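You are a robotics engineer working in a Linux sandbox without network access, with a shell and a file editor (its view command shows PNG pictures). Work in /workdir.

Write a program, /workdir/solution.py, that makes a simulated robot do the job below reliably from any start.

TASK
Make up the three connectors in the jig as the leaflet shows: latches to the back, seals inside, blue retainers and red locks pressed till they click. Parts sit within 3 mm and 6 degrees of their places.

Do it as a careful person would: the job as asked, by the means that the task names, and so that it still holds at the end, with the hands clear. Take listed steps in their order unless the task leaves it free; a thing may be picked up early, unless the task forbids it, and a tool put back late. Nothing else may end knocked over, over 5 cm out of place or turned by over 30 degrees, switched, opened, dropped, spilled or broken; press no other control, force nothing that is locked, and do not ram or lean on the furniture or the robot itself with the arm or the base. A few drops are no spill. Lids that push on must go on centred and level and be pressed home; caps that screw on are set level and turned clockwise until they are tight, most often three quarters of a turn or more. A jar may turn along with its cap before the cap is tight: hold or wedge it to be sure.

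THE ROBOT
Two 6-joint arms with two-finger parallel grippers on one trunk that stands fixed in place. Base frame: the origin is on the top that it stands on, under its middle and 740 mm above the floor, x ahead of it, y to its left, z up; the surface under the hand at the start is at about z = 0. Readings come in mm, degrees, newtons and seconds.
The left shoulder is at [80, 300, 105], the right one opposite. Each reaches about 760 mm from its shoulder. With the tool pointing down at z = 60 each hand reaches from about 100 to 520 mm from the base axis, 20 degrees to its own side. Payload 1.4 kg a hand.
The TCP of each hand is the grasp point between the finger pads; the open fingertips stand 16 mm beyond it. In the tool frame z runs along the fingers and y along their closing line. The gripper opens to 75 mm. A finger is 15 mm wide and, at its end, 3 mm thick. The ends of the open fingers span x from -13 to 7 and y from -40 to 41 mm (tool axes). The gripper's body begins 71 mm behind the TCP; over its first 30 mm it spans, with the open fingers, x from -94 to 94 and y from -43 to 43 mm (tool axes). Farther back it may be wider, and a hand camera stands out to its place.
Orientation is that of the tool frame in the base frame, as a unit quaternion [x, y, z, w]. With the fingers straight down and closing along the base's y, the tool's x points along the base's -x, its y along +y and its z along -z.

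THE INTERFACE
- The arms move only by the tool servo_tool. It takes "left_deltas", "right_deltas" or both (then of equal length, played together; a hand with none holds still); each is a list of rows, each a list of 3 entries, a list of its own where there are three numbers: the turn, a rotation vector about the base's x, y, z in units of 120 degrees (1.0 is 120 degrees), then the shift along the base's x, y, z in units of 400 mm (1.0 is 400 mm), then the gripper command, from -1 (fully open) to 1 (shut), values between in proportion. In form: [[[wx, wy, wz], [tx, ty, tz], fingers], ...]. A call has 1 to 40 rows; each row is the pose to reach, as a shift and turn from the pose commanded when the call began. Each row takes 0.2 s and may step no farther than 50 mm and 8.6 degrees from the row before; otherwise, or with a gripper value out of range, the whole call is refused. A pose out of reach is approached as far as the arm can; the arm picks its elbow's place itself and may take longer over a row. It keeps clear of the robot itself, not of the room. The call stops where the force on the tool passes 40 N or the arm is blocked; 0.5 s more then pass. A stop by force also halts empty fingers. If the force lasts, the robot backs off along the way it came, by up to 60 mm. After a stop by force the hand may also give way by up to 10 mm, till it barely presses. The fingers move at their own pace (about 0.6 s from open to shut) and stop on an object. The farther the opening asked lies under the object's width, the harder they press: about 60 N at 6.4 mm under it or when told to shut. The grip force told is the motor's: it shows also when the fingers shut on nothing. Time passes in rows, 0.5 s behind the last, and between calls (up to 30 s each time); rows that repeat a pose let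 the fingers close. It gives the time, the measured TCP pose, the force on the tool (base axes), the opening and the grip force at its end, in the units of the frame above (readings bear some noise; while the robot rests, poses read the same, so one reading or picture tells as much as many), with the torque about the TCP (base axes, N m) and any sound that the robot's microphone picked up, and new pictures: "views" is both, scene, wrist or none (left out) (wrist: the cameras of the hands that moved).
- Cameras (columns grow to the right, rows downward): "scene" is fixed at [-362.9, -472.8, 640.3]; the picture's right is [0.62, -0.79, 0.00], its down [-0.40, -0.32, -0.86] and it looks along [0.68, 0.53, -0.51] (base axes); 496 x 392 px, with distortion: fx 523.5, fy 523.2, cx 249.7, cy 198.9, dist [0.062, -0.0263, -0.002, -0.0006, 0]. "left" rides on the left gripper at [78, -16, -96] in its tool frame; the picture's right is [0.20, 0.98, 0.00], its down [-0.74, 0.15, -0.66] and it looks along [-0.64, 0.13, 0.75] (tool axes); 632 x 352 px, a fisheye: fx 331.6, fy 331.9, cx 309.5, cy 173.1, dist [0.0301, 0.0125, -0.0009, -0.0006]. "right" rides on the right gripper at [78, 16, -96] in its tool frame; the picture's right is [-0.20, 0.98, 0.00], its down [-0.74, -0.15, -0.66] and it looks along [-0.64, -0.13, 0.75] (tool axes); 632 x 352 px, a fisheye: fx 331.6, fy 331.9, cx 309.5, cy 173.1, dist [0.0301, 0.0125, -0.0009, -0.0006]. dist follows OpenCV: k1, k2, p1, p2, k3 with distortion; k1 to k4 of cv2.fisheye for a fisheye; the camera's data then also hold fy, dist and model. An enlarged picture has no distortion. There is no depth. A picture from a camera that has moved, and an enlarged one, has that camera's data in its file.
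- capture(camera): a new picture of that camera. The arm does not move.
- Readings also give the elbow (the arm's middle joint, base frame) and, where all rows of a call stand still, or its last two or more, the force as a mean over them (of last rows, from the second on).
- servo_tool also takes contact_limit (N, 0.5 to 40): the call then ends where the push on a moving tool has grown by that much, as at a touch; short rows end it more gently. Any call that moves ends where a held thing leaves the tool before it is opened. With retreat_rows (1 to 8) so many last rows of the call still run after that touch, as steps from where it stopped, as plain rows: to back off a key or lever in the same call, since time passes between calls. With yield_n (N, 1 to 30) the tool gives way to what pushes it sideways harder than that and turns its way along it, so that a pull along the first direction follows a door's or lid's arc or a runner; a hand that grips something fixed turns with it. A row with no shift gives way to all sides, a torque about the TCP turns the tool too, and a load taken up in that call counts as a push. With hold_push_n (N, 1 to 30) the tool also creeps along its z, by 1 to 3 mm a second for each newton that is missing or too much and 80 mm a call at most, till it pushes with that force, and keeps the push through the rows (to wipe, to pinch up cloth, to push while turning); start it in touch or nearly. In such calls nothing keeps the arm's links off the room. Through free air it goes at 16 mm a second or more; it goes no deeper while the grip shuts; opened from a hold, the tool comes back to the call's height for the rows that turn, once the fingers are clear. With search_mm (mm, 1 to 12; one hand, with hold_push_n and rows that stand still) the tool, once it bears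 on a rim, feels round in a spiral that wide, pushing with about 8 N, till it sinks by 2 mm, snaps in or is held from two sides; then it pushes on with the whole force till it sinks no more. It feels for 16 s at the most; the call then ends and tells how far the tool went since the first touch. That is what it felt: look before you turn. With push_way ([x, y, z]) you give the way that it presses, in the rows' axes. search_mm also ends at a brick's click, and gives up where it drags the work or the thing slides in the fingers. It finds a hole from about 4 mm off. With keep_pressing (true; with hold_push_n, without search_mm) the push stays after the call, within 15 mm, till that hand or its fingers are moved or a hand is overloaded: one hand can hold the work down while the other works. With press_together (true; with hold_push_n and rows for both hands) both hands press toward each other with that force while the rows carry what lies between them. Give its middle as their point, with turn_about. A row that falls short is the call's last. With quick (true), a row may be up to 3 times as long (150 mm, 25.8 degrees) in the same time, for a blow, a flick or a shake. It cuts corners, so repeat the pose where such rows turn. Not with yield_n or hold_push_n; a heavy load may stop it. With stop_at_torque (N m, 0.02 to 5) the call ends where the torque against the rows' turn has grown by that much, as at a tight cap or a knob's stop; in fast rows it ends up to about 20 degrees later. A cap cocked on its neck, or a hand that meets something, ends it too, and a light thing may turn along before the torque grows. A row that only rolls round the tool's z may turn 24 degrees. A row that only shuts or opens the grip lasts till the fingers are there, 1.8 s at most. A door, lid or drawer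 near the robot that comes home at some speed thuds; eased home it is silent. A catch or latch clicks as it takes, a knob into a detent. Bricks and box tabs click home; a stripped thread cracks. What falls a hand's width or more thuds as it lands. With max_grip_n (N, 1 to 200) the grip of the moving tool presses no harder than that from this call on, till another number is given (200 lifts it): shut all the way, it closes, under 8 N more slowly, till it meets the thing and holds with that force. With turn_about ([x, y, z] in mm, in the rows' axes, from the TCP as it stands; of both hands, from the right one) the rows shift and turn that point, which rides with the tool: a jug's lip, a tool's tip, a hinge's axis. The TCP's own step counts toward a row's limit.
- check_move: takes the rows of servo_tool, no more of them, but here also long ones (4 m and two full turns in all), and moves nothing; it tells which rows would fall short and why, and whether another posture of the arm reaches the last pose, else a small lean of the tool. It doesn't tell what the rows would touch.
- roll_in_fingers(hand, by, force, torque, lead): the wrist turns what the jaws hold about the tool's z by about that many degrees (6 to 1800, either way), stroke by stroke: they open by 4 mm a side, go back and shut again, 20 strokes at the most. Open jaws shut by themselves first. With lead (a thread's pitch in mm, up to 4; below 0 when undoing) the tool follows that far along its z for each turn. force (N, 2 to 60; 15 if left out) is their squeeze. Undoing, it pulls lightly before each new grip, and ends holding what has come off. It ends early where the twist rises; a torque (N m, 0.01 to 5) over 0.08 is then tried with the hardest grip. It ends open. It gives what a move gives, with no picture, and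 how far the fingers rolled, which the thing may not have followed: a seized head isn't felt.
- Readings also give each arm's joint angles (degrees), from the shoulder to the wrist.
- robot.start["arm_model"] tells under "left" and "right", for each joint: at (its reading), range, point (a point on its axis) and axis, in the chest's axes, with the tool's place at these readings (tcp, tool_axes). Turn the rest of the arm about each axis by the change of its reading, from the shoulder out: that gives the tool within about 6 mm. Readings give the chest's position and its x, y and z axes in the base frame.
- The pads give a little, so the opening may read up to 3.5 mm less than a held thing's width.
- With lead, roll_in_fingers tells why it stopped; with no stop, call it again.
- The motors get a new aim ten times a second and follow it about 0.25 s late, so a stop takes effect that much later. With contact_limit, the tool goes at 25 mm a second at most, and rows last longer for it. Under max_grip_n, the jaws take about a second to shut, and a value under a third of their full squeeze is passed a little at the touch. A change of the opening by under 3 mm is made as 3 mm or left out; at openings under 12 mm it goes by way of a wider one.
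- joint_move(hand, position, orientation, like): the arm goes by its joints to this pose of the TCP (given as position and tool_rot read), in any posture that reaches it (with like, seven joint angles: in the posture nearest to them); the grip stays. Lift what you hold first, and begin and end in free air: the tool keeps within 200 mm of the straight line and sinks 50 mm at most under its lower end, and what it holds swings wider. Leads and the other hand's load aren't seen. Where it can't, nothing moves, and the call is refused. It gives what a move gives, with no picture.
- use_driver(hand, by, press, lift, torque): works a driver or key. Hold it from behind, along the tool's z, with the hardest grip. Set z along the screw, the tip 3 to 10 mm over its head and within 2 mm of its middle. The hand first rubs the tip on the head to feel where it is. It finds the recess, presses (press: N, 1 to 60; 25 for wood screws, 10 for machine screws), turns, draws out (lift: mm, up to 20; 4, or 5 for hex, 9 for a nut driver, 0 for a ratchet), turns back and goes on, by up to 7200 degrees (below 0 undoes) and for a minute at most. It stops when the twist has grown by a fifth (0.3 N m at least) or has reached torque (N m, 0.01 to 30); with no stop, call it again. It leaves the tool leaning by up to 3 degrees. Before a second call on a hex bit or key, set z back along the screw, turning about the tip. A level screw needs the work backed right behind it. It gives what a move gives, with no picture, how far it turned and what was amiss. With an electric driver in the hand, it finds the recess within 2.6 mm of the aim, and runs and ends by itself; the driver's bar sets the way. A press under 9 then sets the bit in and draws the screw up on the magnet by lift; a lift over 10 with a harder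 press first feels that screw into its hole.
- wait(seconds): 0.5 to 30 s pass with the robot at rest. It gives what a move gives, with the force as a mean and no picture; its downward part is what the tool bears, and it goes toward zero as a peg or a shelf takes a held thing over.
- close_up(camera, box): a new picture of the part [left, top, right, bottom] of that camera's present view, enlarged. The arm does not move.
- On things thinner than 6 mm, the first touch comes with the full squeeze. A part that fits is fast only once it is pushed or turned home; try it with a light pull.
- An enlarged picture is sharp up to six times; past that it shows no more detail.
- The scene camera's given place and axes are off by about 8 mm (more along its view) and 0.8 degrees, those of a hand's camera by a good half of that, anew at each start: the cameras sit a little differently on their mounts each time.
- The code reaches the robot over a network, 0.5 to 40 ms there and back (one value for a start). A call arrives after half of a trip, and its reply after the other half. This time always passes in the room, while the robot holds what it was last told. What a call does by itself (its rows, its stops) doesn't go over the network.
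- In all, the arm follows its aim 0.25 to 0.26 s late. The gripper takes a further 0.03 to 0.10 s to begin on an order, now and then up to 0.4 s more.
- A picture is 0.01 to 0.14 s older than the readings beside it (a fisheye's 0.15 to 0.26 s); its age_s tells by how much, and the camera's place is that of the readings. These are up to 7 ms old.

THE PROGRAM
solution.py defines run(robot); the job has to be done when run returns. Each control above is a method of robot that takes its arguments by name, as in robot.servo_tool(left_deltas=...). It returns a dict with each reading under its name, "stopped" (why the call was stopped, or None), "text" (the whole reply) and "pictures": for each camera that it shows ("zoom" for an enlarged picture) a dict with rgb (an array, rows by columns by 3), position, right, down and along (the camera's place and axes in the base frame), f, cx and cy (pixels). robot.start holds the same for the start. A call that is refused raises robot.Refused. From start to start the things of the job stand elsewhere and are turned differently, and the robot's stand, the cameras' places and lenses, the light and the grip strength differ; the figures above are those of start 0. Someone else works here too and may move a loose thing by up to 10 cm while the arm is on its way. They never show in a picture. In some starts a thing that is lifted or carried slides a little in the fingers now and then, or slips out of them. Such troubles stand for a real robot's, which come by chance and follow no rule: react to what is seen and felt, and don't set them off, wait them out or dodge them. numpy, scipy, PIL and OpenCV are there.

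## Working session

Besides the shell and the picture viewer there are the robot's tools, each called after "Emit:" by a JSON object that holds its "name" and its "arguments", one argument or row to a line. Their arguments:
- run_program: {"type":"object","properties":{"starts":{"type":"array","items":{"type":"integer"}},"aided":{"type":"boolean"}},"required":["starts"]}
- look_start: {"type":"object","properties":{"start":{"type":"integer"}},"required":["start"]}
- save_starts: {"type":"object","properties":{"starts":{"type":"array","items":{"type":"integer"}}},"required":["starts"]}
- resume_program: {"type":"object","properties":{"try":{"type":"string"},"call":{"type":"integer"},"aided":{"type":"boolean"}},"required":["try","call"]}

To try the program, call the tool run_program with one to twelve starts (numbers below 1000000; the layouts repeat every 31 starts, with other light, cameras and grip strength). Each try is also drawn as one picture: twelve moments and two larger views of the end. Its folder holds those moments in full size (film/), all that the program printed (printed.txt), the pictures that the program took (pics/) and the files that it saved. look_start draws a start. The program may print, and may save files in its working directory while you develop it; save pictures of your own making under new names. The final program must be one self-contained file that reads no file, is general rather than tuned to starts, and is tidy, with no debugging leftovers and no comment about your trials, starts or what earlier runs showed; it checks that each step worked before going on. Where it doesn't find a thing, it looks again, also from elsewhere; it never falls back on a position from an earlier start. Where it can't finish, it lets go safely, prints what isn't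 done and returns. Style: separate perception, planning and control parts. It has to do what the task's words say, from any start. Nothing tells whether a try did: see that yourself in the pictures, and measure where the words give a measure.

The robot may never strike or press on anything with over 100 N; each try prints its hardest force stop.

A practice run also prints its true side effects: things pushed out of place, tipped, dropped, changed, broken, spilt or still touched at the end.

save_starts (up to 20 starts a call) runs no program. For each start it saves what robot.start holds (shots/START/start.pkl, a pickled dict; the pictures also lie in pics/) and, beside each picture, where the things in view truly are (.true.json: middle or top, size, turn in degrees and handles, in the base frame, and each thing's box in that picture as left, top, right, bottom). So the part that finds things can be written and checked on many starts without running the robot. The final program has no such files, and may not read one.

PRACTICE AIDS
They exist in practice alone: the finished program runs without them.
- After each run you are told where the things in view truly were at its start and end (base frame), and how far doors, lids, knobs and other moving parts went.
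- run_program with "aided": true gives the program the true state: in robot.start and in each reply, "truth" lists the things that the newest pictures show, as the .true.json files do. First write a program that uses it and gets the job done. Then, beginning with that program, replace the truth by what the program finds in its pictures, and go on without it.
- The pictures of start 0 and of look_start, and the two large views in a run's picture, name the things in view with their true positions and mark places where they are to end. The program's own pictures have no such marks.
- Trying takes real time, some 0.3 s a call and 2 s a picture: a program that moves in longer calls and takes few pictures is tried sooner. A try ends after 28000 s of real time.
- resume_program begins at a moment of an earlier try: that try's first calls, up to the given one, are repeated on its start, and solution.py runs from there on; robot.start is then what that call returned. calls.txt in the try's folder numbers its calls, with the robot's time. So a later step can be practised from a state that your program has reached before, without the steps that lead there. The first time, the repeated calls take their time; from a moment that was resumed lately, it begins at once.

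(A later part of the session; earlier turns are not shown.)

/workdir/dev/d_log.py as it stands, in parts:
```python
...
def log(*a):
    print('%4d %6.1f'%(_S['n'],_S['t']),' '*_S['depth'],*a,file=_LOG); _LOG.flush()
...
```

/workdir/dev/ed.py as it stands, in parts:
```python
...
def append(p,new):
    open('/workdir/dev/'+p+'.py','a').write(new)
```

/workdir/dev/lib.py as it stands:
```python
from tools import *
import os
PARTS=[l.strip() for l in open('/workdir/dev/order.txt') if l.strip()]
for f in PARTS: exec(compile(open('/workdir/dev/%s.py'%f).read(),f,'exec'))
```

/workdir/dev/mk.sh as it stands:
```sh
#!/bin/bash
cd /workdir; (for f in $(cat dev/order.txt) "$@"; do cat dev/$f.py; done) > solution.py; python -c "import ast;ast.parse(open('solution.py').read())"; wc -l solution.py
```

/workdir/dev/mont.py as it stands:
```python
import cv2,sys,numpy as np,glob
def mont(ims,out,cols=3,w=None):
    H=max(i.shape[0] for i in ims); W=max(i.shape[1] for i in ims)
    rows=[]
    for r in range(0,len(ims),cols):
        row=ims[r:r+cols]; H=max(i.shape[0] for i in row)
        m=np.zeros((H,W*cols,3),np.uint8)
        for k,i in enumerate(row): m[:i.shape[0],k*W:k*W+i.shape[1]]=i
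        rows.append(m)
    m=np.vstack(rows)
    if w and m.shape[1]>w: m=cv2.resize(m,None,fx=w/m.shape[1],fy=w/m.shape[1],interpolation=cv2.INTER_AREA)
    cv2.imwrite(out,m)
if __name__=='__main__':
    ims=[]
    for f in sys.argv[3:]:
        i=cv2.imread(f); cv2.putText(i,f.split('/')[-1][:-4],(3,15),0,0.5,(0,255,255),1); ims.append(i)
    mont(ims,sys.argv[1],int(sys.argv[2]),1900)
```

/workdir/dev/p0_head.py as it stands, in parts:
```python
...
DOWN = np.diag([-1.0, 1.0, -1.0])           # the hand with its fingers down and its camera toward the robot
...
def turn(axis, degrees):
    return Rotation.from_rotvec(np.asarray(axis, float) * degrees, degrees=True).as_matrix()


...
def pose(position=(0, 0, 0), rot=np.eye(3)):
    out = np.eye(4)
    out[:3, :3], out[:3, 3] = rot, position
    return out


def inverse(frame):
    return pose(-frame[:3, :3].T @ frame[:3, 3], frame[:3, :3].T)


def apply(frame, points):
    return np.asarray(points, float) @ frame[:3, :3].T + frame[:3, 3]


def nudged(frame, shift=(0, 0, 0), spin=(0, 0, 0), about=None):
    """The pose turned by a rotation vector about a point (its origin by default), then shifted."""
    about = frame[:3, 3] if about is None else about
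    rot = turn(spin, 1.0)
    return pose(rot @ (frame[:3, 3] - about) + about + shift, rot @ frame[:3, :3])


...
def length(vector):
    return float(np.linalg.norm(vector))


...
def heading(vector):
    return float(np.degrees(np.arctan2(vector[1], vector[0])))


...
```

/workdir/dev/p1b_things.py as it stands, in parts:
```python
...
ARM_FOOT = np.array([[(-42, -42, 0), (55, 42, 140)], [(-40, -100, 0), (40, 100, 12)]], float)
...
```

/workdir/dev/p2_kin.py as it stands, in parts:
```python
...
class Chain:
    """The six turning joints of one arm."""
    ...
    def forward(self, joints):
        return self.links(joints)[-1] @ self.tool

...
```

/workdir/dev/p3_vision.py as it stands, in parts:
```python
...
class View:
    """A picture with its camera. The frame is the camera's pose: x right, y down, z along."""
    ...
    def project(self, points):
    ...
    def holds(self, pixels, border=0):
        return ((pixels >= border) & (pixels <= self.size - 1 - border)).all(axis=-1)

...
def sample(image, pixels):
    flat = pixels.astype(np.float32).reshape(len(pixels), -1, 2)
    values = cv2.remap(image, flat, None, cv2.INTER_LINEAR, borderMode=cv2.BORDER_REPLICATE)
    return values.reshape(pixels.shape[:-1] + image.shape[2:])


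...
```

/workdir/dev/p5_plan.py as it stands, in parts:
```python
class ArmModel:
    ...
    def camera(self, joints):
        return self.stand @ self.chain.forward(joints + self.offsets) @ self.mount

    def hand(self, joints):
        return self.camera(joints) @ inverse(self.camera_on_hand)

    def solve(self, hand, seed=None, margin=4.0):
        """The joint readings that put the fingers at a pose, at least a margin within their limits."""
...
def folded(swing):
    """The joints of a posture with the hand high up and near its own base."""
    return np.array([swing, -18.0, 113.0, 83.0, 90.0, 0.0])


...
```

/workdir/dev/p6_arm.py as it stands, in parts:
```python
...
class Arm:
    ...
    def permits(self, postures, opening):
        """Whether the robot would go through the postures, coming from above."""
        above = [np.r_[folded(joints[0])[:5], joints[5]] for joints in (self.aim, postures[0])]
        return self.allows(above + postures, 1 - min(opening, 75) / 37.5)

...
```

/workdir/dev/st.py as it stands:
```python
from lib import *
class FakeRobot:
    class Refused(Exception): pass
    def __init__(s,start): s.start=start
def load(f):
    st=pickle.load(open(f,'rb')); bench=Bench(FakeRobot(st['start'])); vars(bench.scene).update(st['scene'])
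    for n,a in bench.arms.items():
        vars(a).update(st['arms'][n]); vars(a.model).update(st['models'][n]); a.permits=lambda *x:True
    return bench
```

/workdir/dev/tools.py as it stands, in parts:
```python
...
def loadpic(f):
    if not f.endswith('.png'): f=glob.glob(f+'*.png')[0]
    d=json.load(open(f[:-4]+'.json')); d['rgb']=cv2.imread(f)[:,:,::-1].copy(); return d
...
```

```bash
cd /workdir/dev; sed -n 1,25p t8.py; cat > t23.py <<'EOF'
import json,glob,numpy as np
for s in range(20):
    T={}
    for f in glob.glob('/workdir/shots/%d/**/*.true.json'%s,recursive=True):
        d=json.load(open(f)); d=d if isinstance(d,list) else d.get('things',d)
        for t in d: T[t['name']]=t
    out=[]; n=0
    for k,t in T.items():
        if any(w in k for w in('housing','seal','retainer','lock')):
            n+=1
            c=np.array(t['centre'])
            for by in (300,-300):
                d=c[:2]-(60,by)
                if np.hypot(*d)<150: out.append('%s r%.0f az%.0f'%(k,np.hypot(*d),np.degrees(np.arctan2(d[1],d[0]))))
            if np.hypot(*c[:2])<150: out.append('%s POLE %s'%(k,c[:2]))
    print(s,n,out)
EOF
python t23.py
```

```text
from st import *
def truth(s):
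    T={}
    for f in glob.glob('/workdir/shots/%d/pics/*.true.json'%s):
        d=json.load(open(f)); d=d if isinstance(d,list) else d.get('things',d)
        for t in d: T[t['name']]=t
    return T
if __name__=='__main__':
  for s in (2,6,7):
    b=load(sorted(glob.glob('/workdir/runs/019_start%d/state_*.pkl'%s))[0]); a=b.arms['left']; views=[]
    for f in sorted(glob.glob('/workdir/runs/019_start%d/pics/*_left.png'%s))[1:8]:
        v=View(loadpic(f),gains=a.gains); j=a.chain.solve(v.frame@inverse(a.model.given_mount),folded(0))
        v.frame=a.model.camera(j); v.blockers=[(fingers_shape(75),a.model.hand(j),0.8)]; views.append(v)
    print(s,[w.round().tolist() for w in find_walls(views,b.scene.jig,b.scene.bases)],len(b.scene.spots))
  # tumble coverage
  b=load(sorted(glob.glob('/workdir/runs/019_start0/state_*.pkl'))[3]); a=b.arms['left']; rng=np.random.default_rng(1)
  b.scene.fixed=Scene(b.scene.bases).fixed
  for kind in SHAPES:
    part=(kind,1); b.scene.seated.discard(part); keep=b.scene.parts[part]
    for ax,an in ((X,0),(X,90),(X,-90),(X,180),(Y,90)):
        out=[];t=time.time()
        for i in range(4):
            sp=free_spots(b.scene,b.access(a,part)); sp=[x for x in sp if length(x-a.model.base)<400]
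            b.scene.parts[part]=resting(shape_of(part),turn(Z,rng.uniform(0,360))@turn(ax,an),sp[rng.integers(len(sp))])
            p=plan_fetch(b.scene,part,{'left':b.access(a,part)},Counter())
0 12 ['medium connector housing r124 az-35', 'small retainer POLE [117. -21.]']
1 12 ['medium connector housing r135 az-78']
2 12 ['large latch lock r121 az-102']
3 12 ['medium wire seal r122 az-37']
4 12 []
5 12 ['large wire seal r80 az8', 'small latch lock r80 az-49']
6 11 ['medium retainer POLE [-11. 109.]', 'medium latch lock POLE [98. -5.]']
7 10 ['small wire seal r135 az-3']
8 11 ['small connector housing r115 az-29', 'large retainer r133 az-60']
9 12 ['large wire seal r104 az-24']
10 12 ['large wire seal r136 az30', 'large retainer POLE [80. 65.]']
11 11 ['medium retainer r115 az-56', 'large retainer POLE [131. -51.]']
12 12 ['small latch lock r137 az30', 'medium retainer r113 az54']
13 12 ['large retainer r143 az-34']
14 12 ['small retainer r113 az-55']
15 12 ['large wire seal r138 az-6', 'large retainer POLE [123.  27.]']
16 12 ['large connector housing r104 az15', 'small retainer r118 az-53', 'medium retainer POLE [ 89. 103.]', 'medium latch lock r147 az34']
17 11 ['large connector housing r125 az11', 'large latch lock POLE [96. 36.]']
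18 12 ['medium connector housing r136 az41', 'large wire seal r106 az-38', 'medium latch lock POLE [ 65. 119.]']
19 12 ['small connector housing r142 az57', 'large connector housing r141 az-9', 'medium retainer POLE [127.  18.]', 'large retainer r138 az-52']
```

```bash
cd /workdir/dev; cat > d_exp.py <<'EOF'

def experiment(job):
    b=job.bench; arm=b.arms['left']; out=[]
    def ok(hand,opening):
        j=arm.model.solve(hand,margin=2)
        if j is None: return None
        way=[arm.model.solve(nudged(hand,h*Z),j,0) for h in (42,21,-2)]
        if any(w is None for w in way): return None
        return arm.permits(way,opening)
    for az in (8,-39,-70):
      for xyaw,tilt,roll in [(-90,0,0),(90,0,0),(-90,33,0),(90,33,0),(-90,-33,0),(180,0,0),(180,33,0),(180,40,0),(-135,0,0),(-135,33,0),(135,33,0),(-90,0,15),(-90,0,-15),(-90,0,30),(-90,0,-30)]:
        res=[]
        for opening in (0,75):
            rot=turn(Z,az+xyaw-180)@DOWN@turn(Y,-tilt)@turn(X,roll)
            lo,hi=60,180
            for _ in range(6):
                r=(lo+hi)/2
                p=arm.model.base*(1,1,0)+turn(Z,az)@X*r+2*Z
                k=ok(pose(p-rot@(1,0,16),rot),opening)
                if k: hi=r
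                else: lo=r
            res.append(round(hi))
        log('az',az,'xyaw',xyaw,'tilt',tilt,'roll',roll,'z',(turn(Z,-az)@rot[:,2]).round(2),res)
EOF
./mk.sh d_res d_exp d_log
```

```text
2120 solution.py
```

Emit:
{"name": "resume_program", "arguments": {
  "try": "025_start5",
  "call": 218,
  "aided": true
}}

```text
start 5: the program ran to its end; ended at 270 s after 488 calls; force stops 0; side effects: none; picture: runs/027_start5/film.png
truly, at the start (base frame, mm): small connector housing middle [353.0, 304.0, 18.0], turned -38.0 degrees; small wire seal middle [238.0, 306.0, 5.0], turned -28.0 degrees; medium connector housing middle [271.0, 450.0, 18.0], turned 48.0 degrees; medium wire seal middle [378.0, -60.0, 5.0], turned -9.0 degrees; large connector housing middle [162.0, 155.0, 18.0], turned 169.0 degrees; large wire seal middle [139.0, 311.0, 5.0], turned -112.0 degrees; small retainer middle [200.0, -176.0, 7.0], turned 37.0 degrees; small latch lock middle [113.0, 240.0, 5.0], turned -93.0 degrees; medium retainer middle [279.0, -130.0, 7.0], turned -164.0 degrees; medium latch lock middle [209.0, 32.0, 5.0], turned -140.0 degrees; large retainer middle [373.0, 145.0, 7.0], turned 3.0 degrees; large latch lock middle [384.0, -19.0, 5.0], turned 26.0 degrees; brake hub middle [308.0, -375.0, 9.0], turned -180.0 degrees; yellow wire reel middle [315.0, -458.0, 23.0], turned 180.0 degrees; blue wire reel middle [226.0, -375.0, 23.0], turned -180.0 degrees; leaflet middle [557.0, 137.0, 133.0], turned -95.0 degrees
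truly, at the end (base frame, mm): small connector housing middle [282.0, 230.0, 31.0], turned -90.0 degrees; small wire seal middle [238.0, 306.0, 5.0], turned -28.0 degrees; medium connector housing middle [282.0, 155.0, 31.0], turned -90.0 degrees; medium wire seal middle [378.0, -60.0, 5.0], turned -9.0 degrees; large connector housing middle [282.0, 70.0, 31.0], turned -90.0 degrees; large wire seal middle [139.0, 311.0, 5.0], turned -112.0 degrees; small retainer middle [200.0, -176.0, 7.0], turned 37.0 degrees; small latch lock middle [113.0, 240.0, 5.0], turned -93.0 degrees; medium retainer middle [279.0, -130.0, 7.0], turned -164.0 degrees; medium latch lock middle [209.0, 32.0, 5.0], turned -140.0 degrees; large retainer middle [373.0, 145.0, 7.0], turned 3.0 degrees; large latch lock middle [384.0, -19.0, 5.0], turned 26.0 degrees; blue wire reel middle [226.0, -375.0, 23.0], turned -180.0 degrees; white wire reel middle [226.0, -464.0, 23.0], turned -180.0 degrees; brake hub middle [308.0, -375.0, 9.0], turned -180.0 degrees; yellow wire reel middle [315.0, -458.0, 23.0], turned 180.0 degrees
```

```bash
cd /workdir; cat runs/027_start5/log.txt | cut -c12-
```

```text
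  az 8 xyaw -90 tilt 0 roll 0 z [ 0.  0. -1.] [126, 126]
  az 8 xyaw 90 tilt 0 roll 0 z [ 0.  0. -1.] [126, 126]
  az 8 xyaw -90 tilt 33 roll 0 z [-0.    0.54 -0.84] [159, 159]
  az 8 xyaw 90 tilt 33 roll 0 z [-0.   -0.54 -0.84] [141, 141]
  az 8 xyaw -90 tilt -33 roll 0 z [ 0.   -0.54 -0.84] [109, 109]
  az 8 xyaw 180 tilt 0 roll 0 z [ 0.  0. -1.] [171, 171]
  az 8 xyaw 180 tilt 33 roll 0 z [ 0.54  0.   -0.84] [180, 180]
  az 8 xyaw 180 tilt 40 roll 0 z [ 0.64 -0.   -0.77] [180, 180]
  az 8 xyaw -135 tilt 0 roll 0 z [ 0.  0. -1.] [112, 112]
  az 8 xyaw -135 tilt 33 roll 0 z [ 0.39  0.39 -0.84] [146, 146]
  az 8 xyaw 135 tilt 33 roll 0 z [ 0.39 -0.39 -0.84] [180, 180]
  az 8 xyaw -90 tilt 0 roll 15 z [ 0.26  0.   -0.97] [148, 148]
  az 8 xyaw -90 tilt 0 roll -15 z [-0.26 -0.   -0.97] [105, 105]
  az 8 xyaw -90 tilt 0 roll 30 z [ 0.5   0.   -0.87] [169, 169]
  az 8 xyaw -90 tilt 0 roll -30 z [-0.5  -0.   -0.87] [88, 88]
  az -39 xyaw -90 tilt 0 roll 0 z [ 0.  0. -1.] [128, 128]
  az -39 xyaw 90 tilt 0 roll 0 z [ 0.  0. -1.] [141, 141]
  az -39 xyaw -90 tilt 33 roll 0 z [ 0.    0.54 -0.84] [161, 161]
  az -39 xyaw 90 tilt 33 roll 0 z [ 0.   -0.54 -0.84] [139, 139]
  az -39 xyaw -90 tilt -33 roll 0 z [-0.   -0.54 -0.84] [109, 109]
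  az -39 xyaw 180 tilt 0 roll 0 z [ 0.  0. -1.] [171, 171]
  az -39 xyaw 180 tilt 33 roll 0 z [ 0.54 -0.   -0.84] [180, 180]
  az -39 xyaw 180 tilt 40 roll 0 z [ 0.64  0.   -0.77] [180, 180]
  az -39 xyaw -135 tilt 0 roll 0 z [ 0.  0. -1.] [114, 114]
  az -39 xyaw -135 tilt 33 roll 0 z [ 0.39  0.39 -0.84] [169, 169]
  az -39 xyaw 135 tilt 33 roll 0 z [ 0.39 -0.39 -0.84] [144, 144]
  az -39 xyaw -90 tilt 0 roll 15 z [ 0.26 -0.   -0.97] [148, 148]
  az -39 xyaw -90 tilt 0 roll -15 z [-0.26  0.   -0.97] [105, 105]
  az -39 xyaw -90 tilt 0 roll 30 z [ 0.5  -0.   -0.87] [169, 169]
  az -39 xyaw -90 tilt 0 roll -30 z [-0.5   0.   -0.87] [92, 92]
  az -70 xyaw -90 tilt 0 roll 0 z [ 0.  0. -1.] [161, 161]
  az -70 xyaw 90 tilt 0 roll 0 z [ 0.  0. -1.] [161, 161]
  az -70 xyaw -90 tilt 33 roll 0 z [ 0.    0.54 -0.84] [165, 165]
  az -70 xyaw 90 tilt 33 roll 0 z [ 0.   -0.54 -0.84] [156, 156]
  az -70 xyaw -90 tilt -33 roll 0 z [-0.   -0.54 -0.84] [142, 142]
  az -70 xyaw 180 tilt 0 roll 0 z [ 0.  0. -1.] [171, 171]
  az -70 xyaw 180 tilt 33 roll 0 z [ 0.54 -0.   -0.84] [180, 180]
  az -70 xyaw 180 tilt 40 roll 0 z [ 0.64 -0.   -0.77] [180, 180]
  az -70 xyaw -135 tilt 0 roll 0 z [ 0.  0. -1.] [139, 139]
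  az -70 xyaw -135 tilt 33 roll 0 z [ 0.39  0.39 -0.84] [174, 174]
  az -70 xyaw 135 tilt 33 roll 0 z [ 0.39 -0.39 -0.84] [180, 180]
  az -70 xyaw -90 tilt 0 roll 15 z [ 0.26 -0.   -0.97] [180, 180]
  az -70 xyaw -90 tilt 0 roll -15 z [-0.26  0.   -0.97] [148, 148]
  az -70 xyaw -90 tilt 0 roll 30 z [ 0.5  -0.   -0.87] [180, 180]
  az -70 xyaw -90 tilt 0 roll -30 z [-0.5   0.   -0.87] [144, 144]
  END real 72 cpu 5 pics 0 rss 116
```

```bash
cd /workdir; ls runs/025_start5/pics | awk 'NR>60 && NR<140' | grep png | tr '\n' ' '; cat dev/tools.py | head -40
```

```text
097_zoom.png 098_zoom.png 099_zoom.png 104_left.png 105_zoom.png 106_zoom.png 107_zoom.png 112_left.png 113_zoom.png 117_left.png 118_zoom.png 123_left.png 124_zoom.png 128_left.png 133_left.png 134_zoom.png 135_zoom.png 139_left.png 140_zoom.png 144_left.png 149_left.png 153_left.png 157_left.png 161_left.png 166_left.png 174_zoom.png 177_zoom.png 181_zoom.png 186_zoom.png 192_zoom.png 196_zoom.png 202_zoom.png 208_zoom.png 211_zoom.png 215_zoom.png 219_zoom.png 221_zoom.png 227_zoom.png 231_zoom.png import json,cv2,numpy as np,pickle,sys,glob,time
sys.path.insert(0,'/workdir/dev')
from mont import mont
np.set_printoptions(precision=2, suppress=True, linewidth=200)
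def loadpic(f):
    if not f.endswith('.png'): f=glob.glob(f+'*.png')[0]
    d=json.load(open(f[:-4]+'.json')); d['rgb']=cv2.imread(f)[:,:,::-1].copy(); return d
def overlay(view,items,Outline,txt='',up=1):
    im=view.rgb[:,:,::-1].astype(np.uint8).copy()
    if up!=1: im=cv2.resize(im,None,fx=up,fy=up,interpolation=cv2.INTER_CUBIC)
    for shape,frame in items:
        o=Outline(view,shape,frame,6.0/up)
        for p,r in zip(o.pixels,o.rim):
            cv2.circle(im,tuple(np.round(((p+.5)*up-.5)*8).astype(int)),7,(255,0,255) if r else (0,255,255),-1,cv2.LINE_AA,3)
    cv2.putText(im,txt,(3,15),0,0.5,(0,255,255),1)
    return im
```

```bash
cd /workdir/dev; cat > t24.py <<'EOF'
from st import *
b=load('/workdir/runs/025_start5/state_218.pkl'); a=b.arms['left']
ims=[]
for f in sorted(glob.glob('/workdir/runs/025_start5/pics/*_left.png')):
    v=View(loadpic(f),gains=a.gains); j=a.chain.solve(v.frame@inverse(a.model.given_mount),folded(0))
    if j is None: continue
    v.frame=a.model.camera(j); base=a.model.base*(1,1,0)
    px=v.project(base+(40,0,20))[0]
    if v.holds(px,25) and apply(inverse(v.frame),base)[2]>0: print(f[-12:],px.round(),length(v.eye-base).__round__(),j.round()); ims.append((f,v))
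out=[]
for f,v in ims[:6]:
    im=cv2.resize(np.clip(v.rgb[:,:,::-1]*1.8,0,255).astype(np.uint8),None,fx=1.2,fy=1.2)
    for lo,hi in ARM_FOOT:
        cs=np.array([[x,y,z] for x in (lo[0],hi[0]) for y in (lo[1],hi[1]) for z in (lo[2],hi[2])])+base
        for i,k in combinations(range(8),2):
            if (cs[i]!=cs[k]).sum()==1:
                p=v.project(np.linspace(cs[i],cs[k],10))*1.2
                cv2.polylines(im,[p.round().astype(np.int32)],False,(0,255,255),1)
    out.append(im)
while len(out)%2: out.append(out[0]*0)
cv2.imwrite('/tmp/foot.png',np.vstack([np.hstack(out[i:i+2]) for i in range(0,len(out),2)]))
EOF
python t24.py
```

```text
089_left.png [34. 50.] 310 [-65. -18. 113.  83.  90. -71.]
096_left.png [52. 42.] 309 [-40. -17. 113.  83.  90. -70.]
104_left.png [64. 26.] 308 [-15. -18. 113.  83.  90. -70.]
604_left.png [67. 25.] 307 [-15. -18. 113.  83.  90. -70.]
```

View /tmp/foot.png

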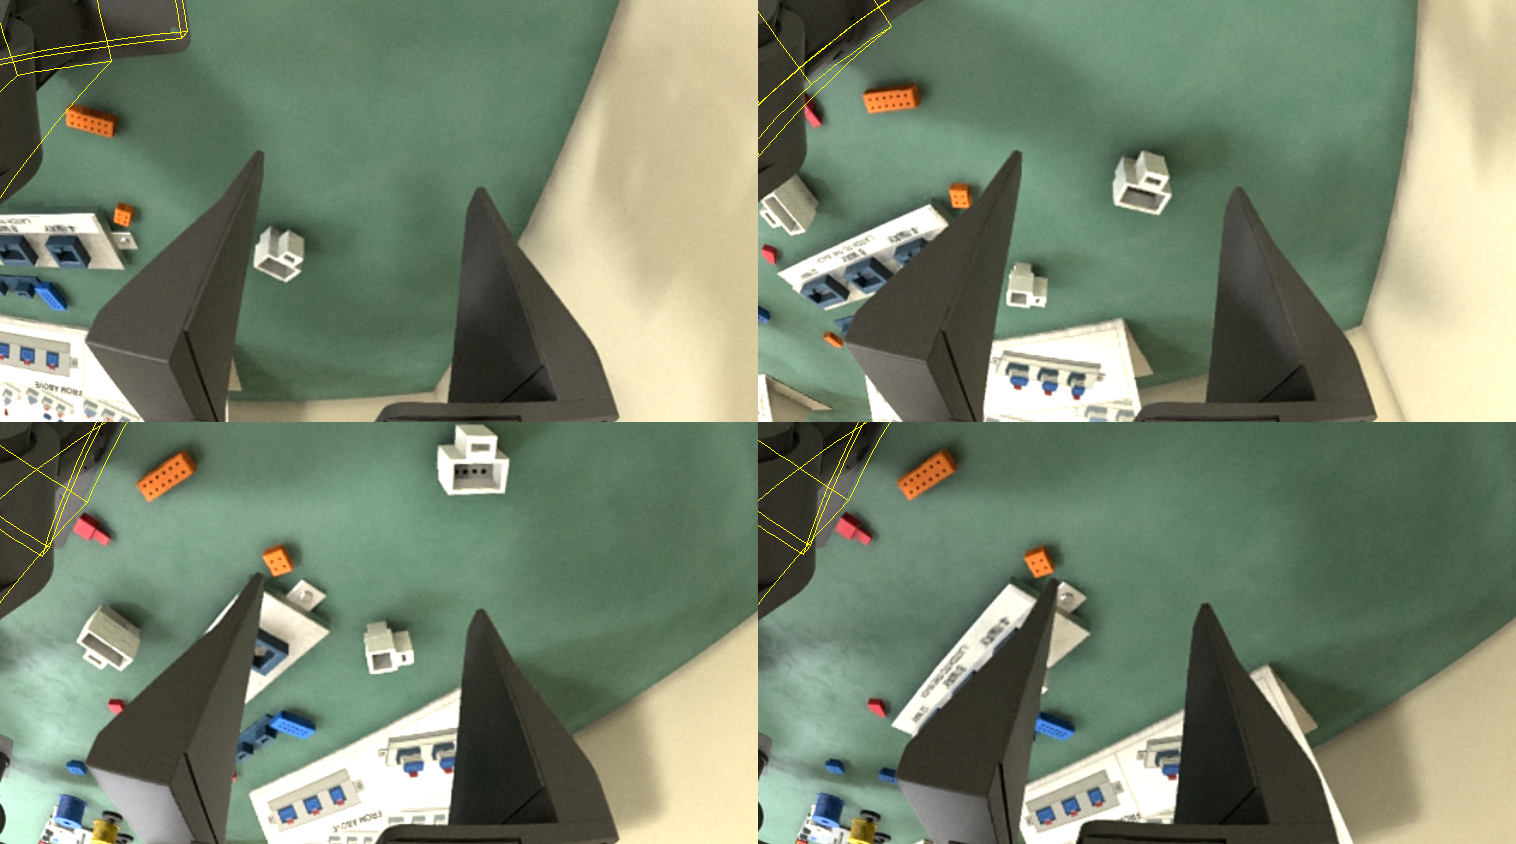

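```bash
cd /workdir/dev; cat > t24.py <<'EOF'
from st import *
out=[]
for s in (3,2,9,1,4,5):
  b=load(sorted(glob.glob('/workdir/runs/025_start%d/state_*.pkl'%s))[0]); a=b.arms['left']; ims=[]
  print(s,b.scene.jig[:3,3],heading(b.scene.jig[:3,0]),a.model.stand[:3,3],a.model.offsets)
  for f in sorted(glob.glob('/workdir/runs/025_start%d/pics/*_left.png'%s)):
    v=View(loadpic(f),gains=a.gains); j=a.chain.solve(v.frame@inverse(a.model.given_mount),folded(0))
    if j is None: continue
    v.frame=a.model.camera(j); base=a.model.base*(1,1,0)
    px=v.project(base+(40,0,20))[0]
    if v.holds(px,15) and apply(inverse(v.frame),base)[2]>0: ims.append((min(px[0],632-px[0],px[1]),f,v))
  if not ims: continue
  _,f,v=max(ims,key=lambda t:t[0])
  # top-down rectified picture of the table plane
  xs,ys=np.meshgrid(np.arange(-20,160,0.4),np.arange(130,-130,-0.4))
  P=np.stack([xs,ys,0*xs],-1)+base
  px=v.project(P.reshape(-1,3)).reshape(*xs.shape,2)
  im=np.clip(sample(v.rgb,px)[:,:,::-1]*1.7,0,255).astype(np.uint8).copy(); im[~v.holds(px)]=0
  for x in (0,36,56): cv2.line(im,(int((x+20)/.4),0),(int((x+20)/.4),650),(0,255,255),1)
  for y in (-100,0,100): cv2.line(im,(0,int((130-y)/.4)),(250,int((130-y)/.4)),(0,255,255),1)
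  cv2.putText(im,'%d eye %s'%(s,(v.eye-base).round()),(3,15),0,0.5,(0,255,255),1)
  out.append(im[:,:320])
cv2.imwrite('/tmp/foot.png',np.hstack(out))
EOF
python t24.py
```

```text
3 [279.6  156.71  12.  ] -90.34627900065408 [-0.19  0.09 -0.74] [-0.01  0.08 -0.37 -0.83  0.26 -2.63]
2 [256.37 152.54  12.  ] -90.49705210898092 [-0.11  0.3  -5.84] [-0.02  0.09 -0.03  4.3  -1.07 -0.39]
9 [288.13 199.39  12.  ] -90.39033657379136 [-0.16  0.21 -0.14] [-0.02 -0.17 -0.07 -3.39 -0.81  3.28]
1 [272.11 153.07  12.  ] -90.63506165622651 [-0.51  0.25 -2.41] [-0.01 -0.22 -0.34  0.72 -1.1  -0.88]
4 [296.34 150.25  12.  ] -90.39522777522403 [-0.41  0.86 -2.87] [ 0.01 -0.37 -0.54 -4.91 -2.02 -0.32]
5 [292.99 155.52  12.  ] -89.95083940877618 [-0.52  0.09  1.14] [ 0.   -0.38 -0.2  -4.08  0.16 -1.32]
```

View /tmp/foot.png

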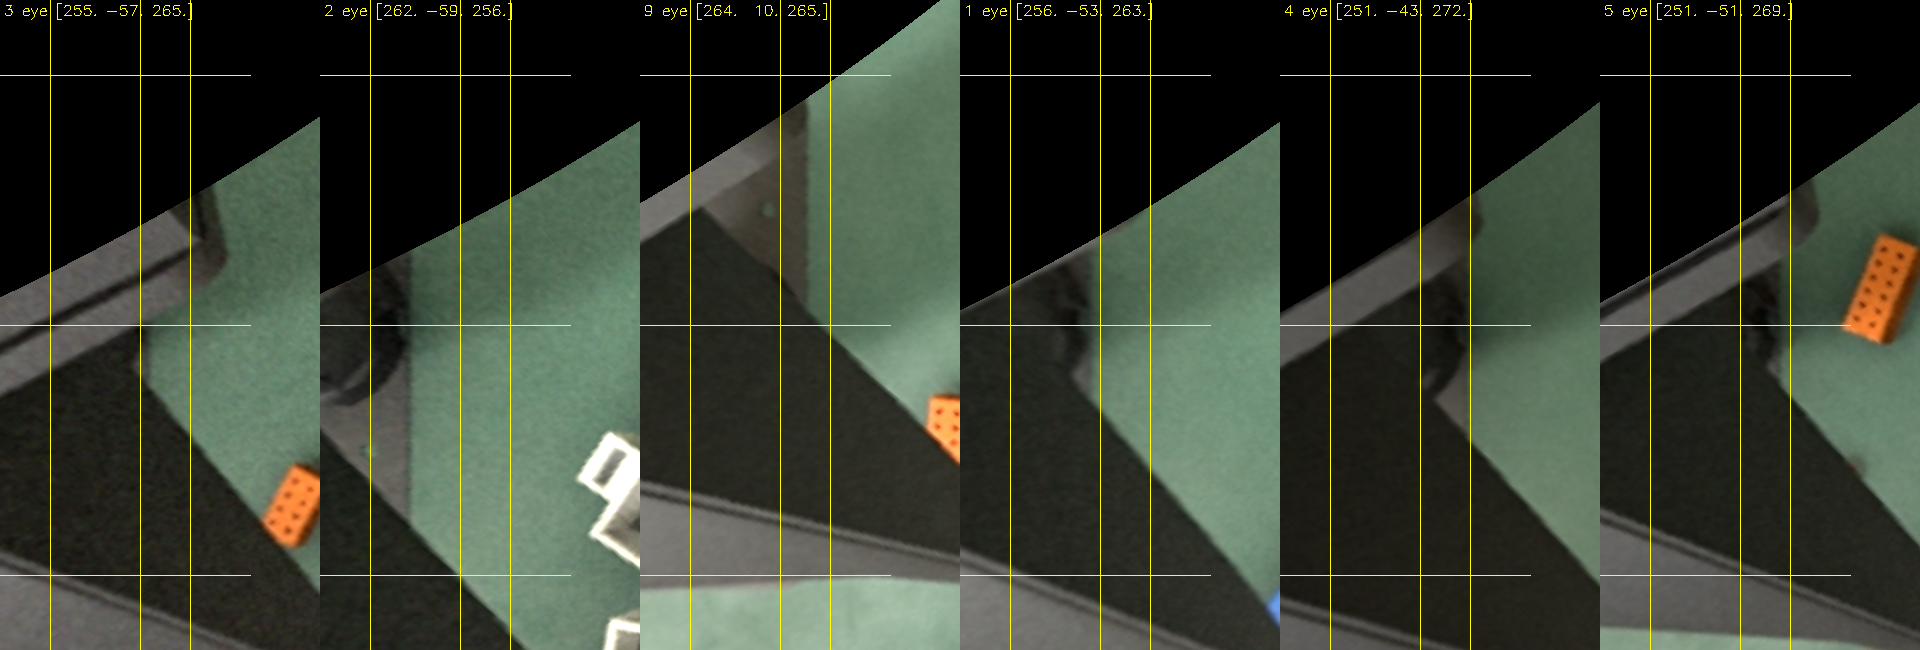

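```bash
cd /workdir/dev; cat > t25.py <<'EOF'
from st import *
from t8 import truth
import re
for d in sorted(glob.glob('/workdir/runs/02[145]_start*')):
    fs=sorted(glob.glob(d+'/state_*.pkl'),key=lambda f:int(f.split('_')[-1][:-4]))
    if not fs: continue
    s=int(d.split('start')[1]); b=load(fs[-1]); st=pickle.load(open(fs[-1],'rb'))['start']
    m=re.search(r'truth \(\[([-\d., ]+)\]',[l for l in open(d+'/log.txt') if 'truth' in l and '31.0]' in l][0]); y=float(m.group(1).split(',')[1])+85
    row='%s jig err %s'%(d[-12:],(b.scene.jig[:2,3]-(275,y)).round(1))
    for n,a in b.arms.items():
        if not a.calibrated: continue
        q=np.array(st[n+'_joint angles'])[Chain.JOINTS]
        row+=' | %s %s off %s'%(n,(a.model.hand(q)[:3,3]-a.chain.forward(q)[:3,3]).round(1),a.model.offsets[3:].round(1))
    print(row)
EOF
python t25.py
```

```text
s/021_start0 jig err [ 6.4 -3.9] | left [ 7.3 -3.8 -0.5] off [-1.4  0.2  5.7]
s/021_start2 jig err [-18.6  -2.6] | left [-17.2  -3.2   1. ] off [ 4.3 -1.1 -0.3]
s/021_start3 jig err [4.4 1.8] | left [ 5.4  2.8 -0. ] off [-0.9  0.3 -2.6]
s/021_start6 jig err [-59.7 -16.7] | left [-18.9   5.7   2.8] off [ 5.   1.5 -2.8]
s/021_start7 jig err [5.6 6.9] | left [6.8 8.1 0.2] off [-0.7  1.5 -5. ]
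s/021_start9 jig err [12.9 -5.5] | left [15.  -5.1  0.1] off [-3.4 -0.8  3.3]
/024_start10 jig err [3.5 0.2] | left [4.3 0.8 0.1] off [-0.5 -0.1 -1.9]
/024_start12 jig err [6.1 2.7] | left [-0.   6.7  1.3] off [-1.   1.5  1.7]
/024_start15 jig err [17.8  0. ] | left [19.3 -1.1 -0.6] off [-4.3  0.4  2.6]
/024_start17 jig err [4.2 4.8] | left [ 3.7  6.5 -0.3] off [-0.9  1.7 -1.9]
s/024_start3 jig err [4.1 1.8] | left [ 5.3  2.8 -0.2] off [-0.8  0.3 -2.7]
s/024_start6 jig err [-59.6 -15.6] | left [-18.8   6.    2.3] off [ 5.   1.6 -2.8]
s/025_start1 jig err [-2.9 -1.9] | left [-0.9 -2.7  0.3] off [ 0.7 -1.1 -0.9]
s/025_start2 jig err [-18.6  -2.5] | left [-17.3  -2.9   1. ] off [ 4.3 -1.1 -0.4]
s/025_start3 jig err [4.6 1.7] | left [ 5.7  2.8 -0.2] off [-0.8  0.3 -2.6] | right [ 1.9 -0.4  1. ] off [-2.9 -0.2 -2.8]
s/025_start4 jig err [21.3 -4.7] | left [23.8 -6.2  1.3] off [-4.9 -2.  -0.3]
s/025_start5 jig err [18.   0.5] | left [18.3  0.8 -0.1] off [-4.1  0.2 -1.3]
s/025_start9 jig err [13.1 -5.6] | left [15.1 -5.  -0. ] off [-3.4 -0.8  3.3]
```

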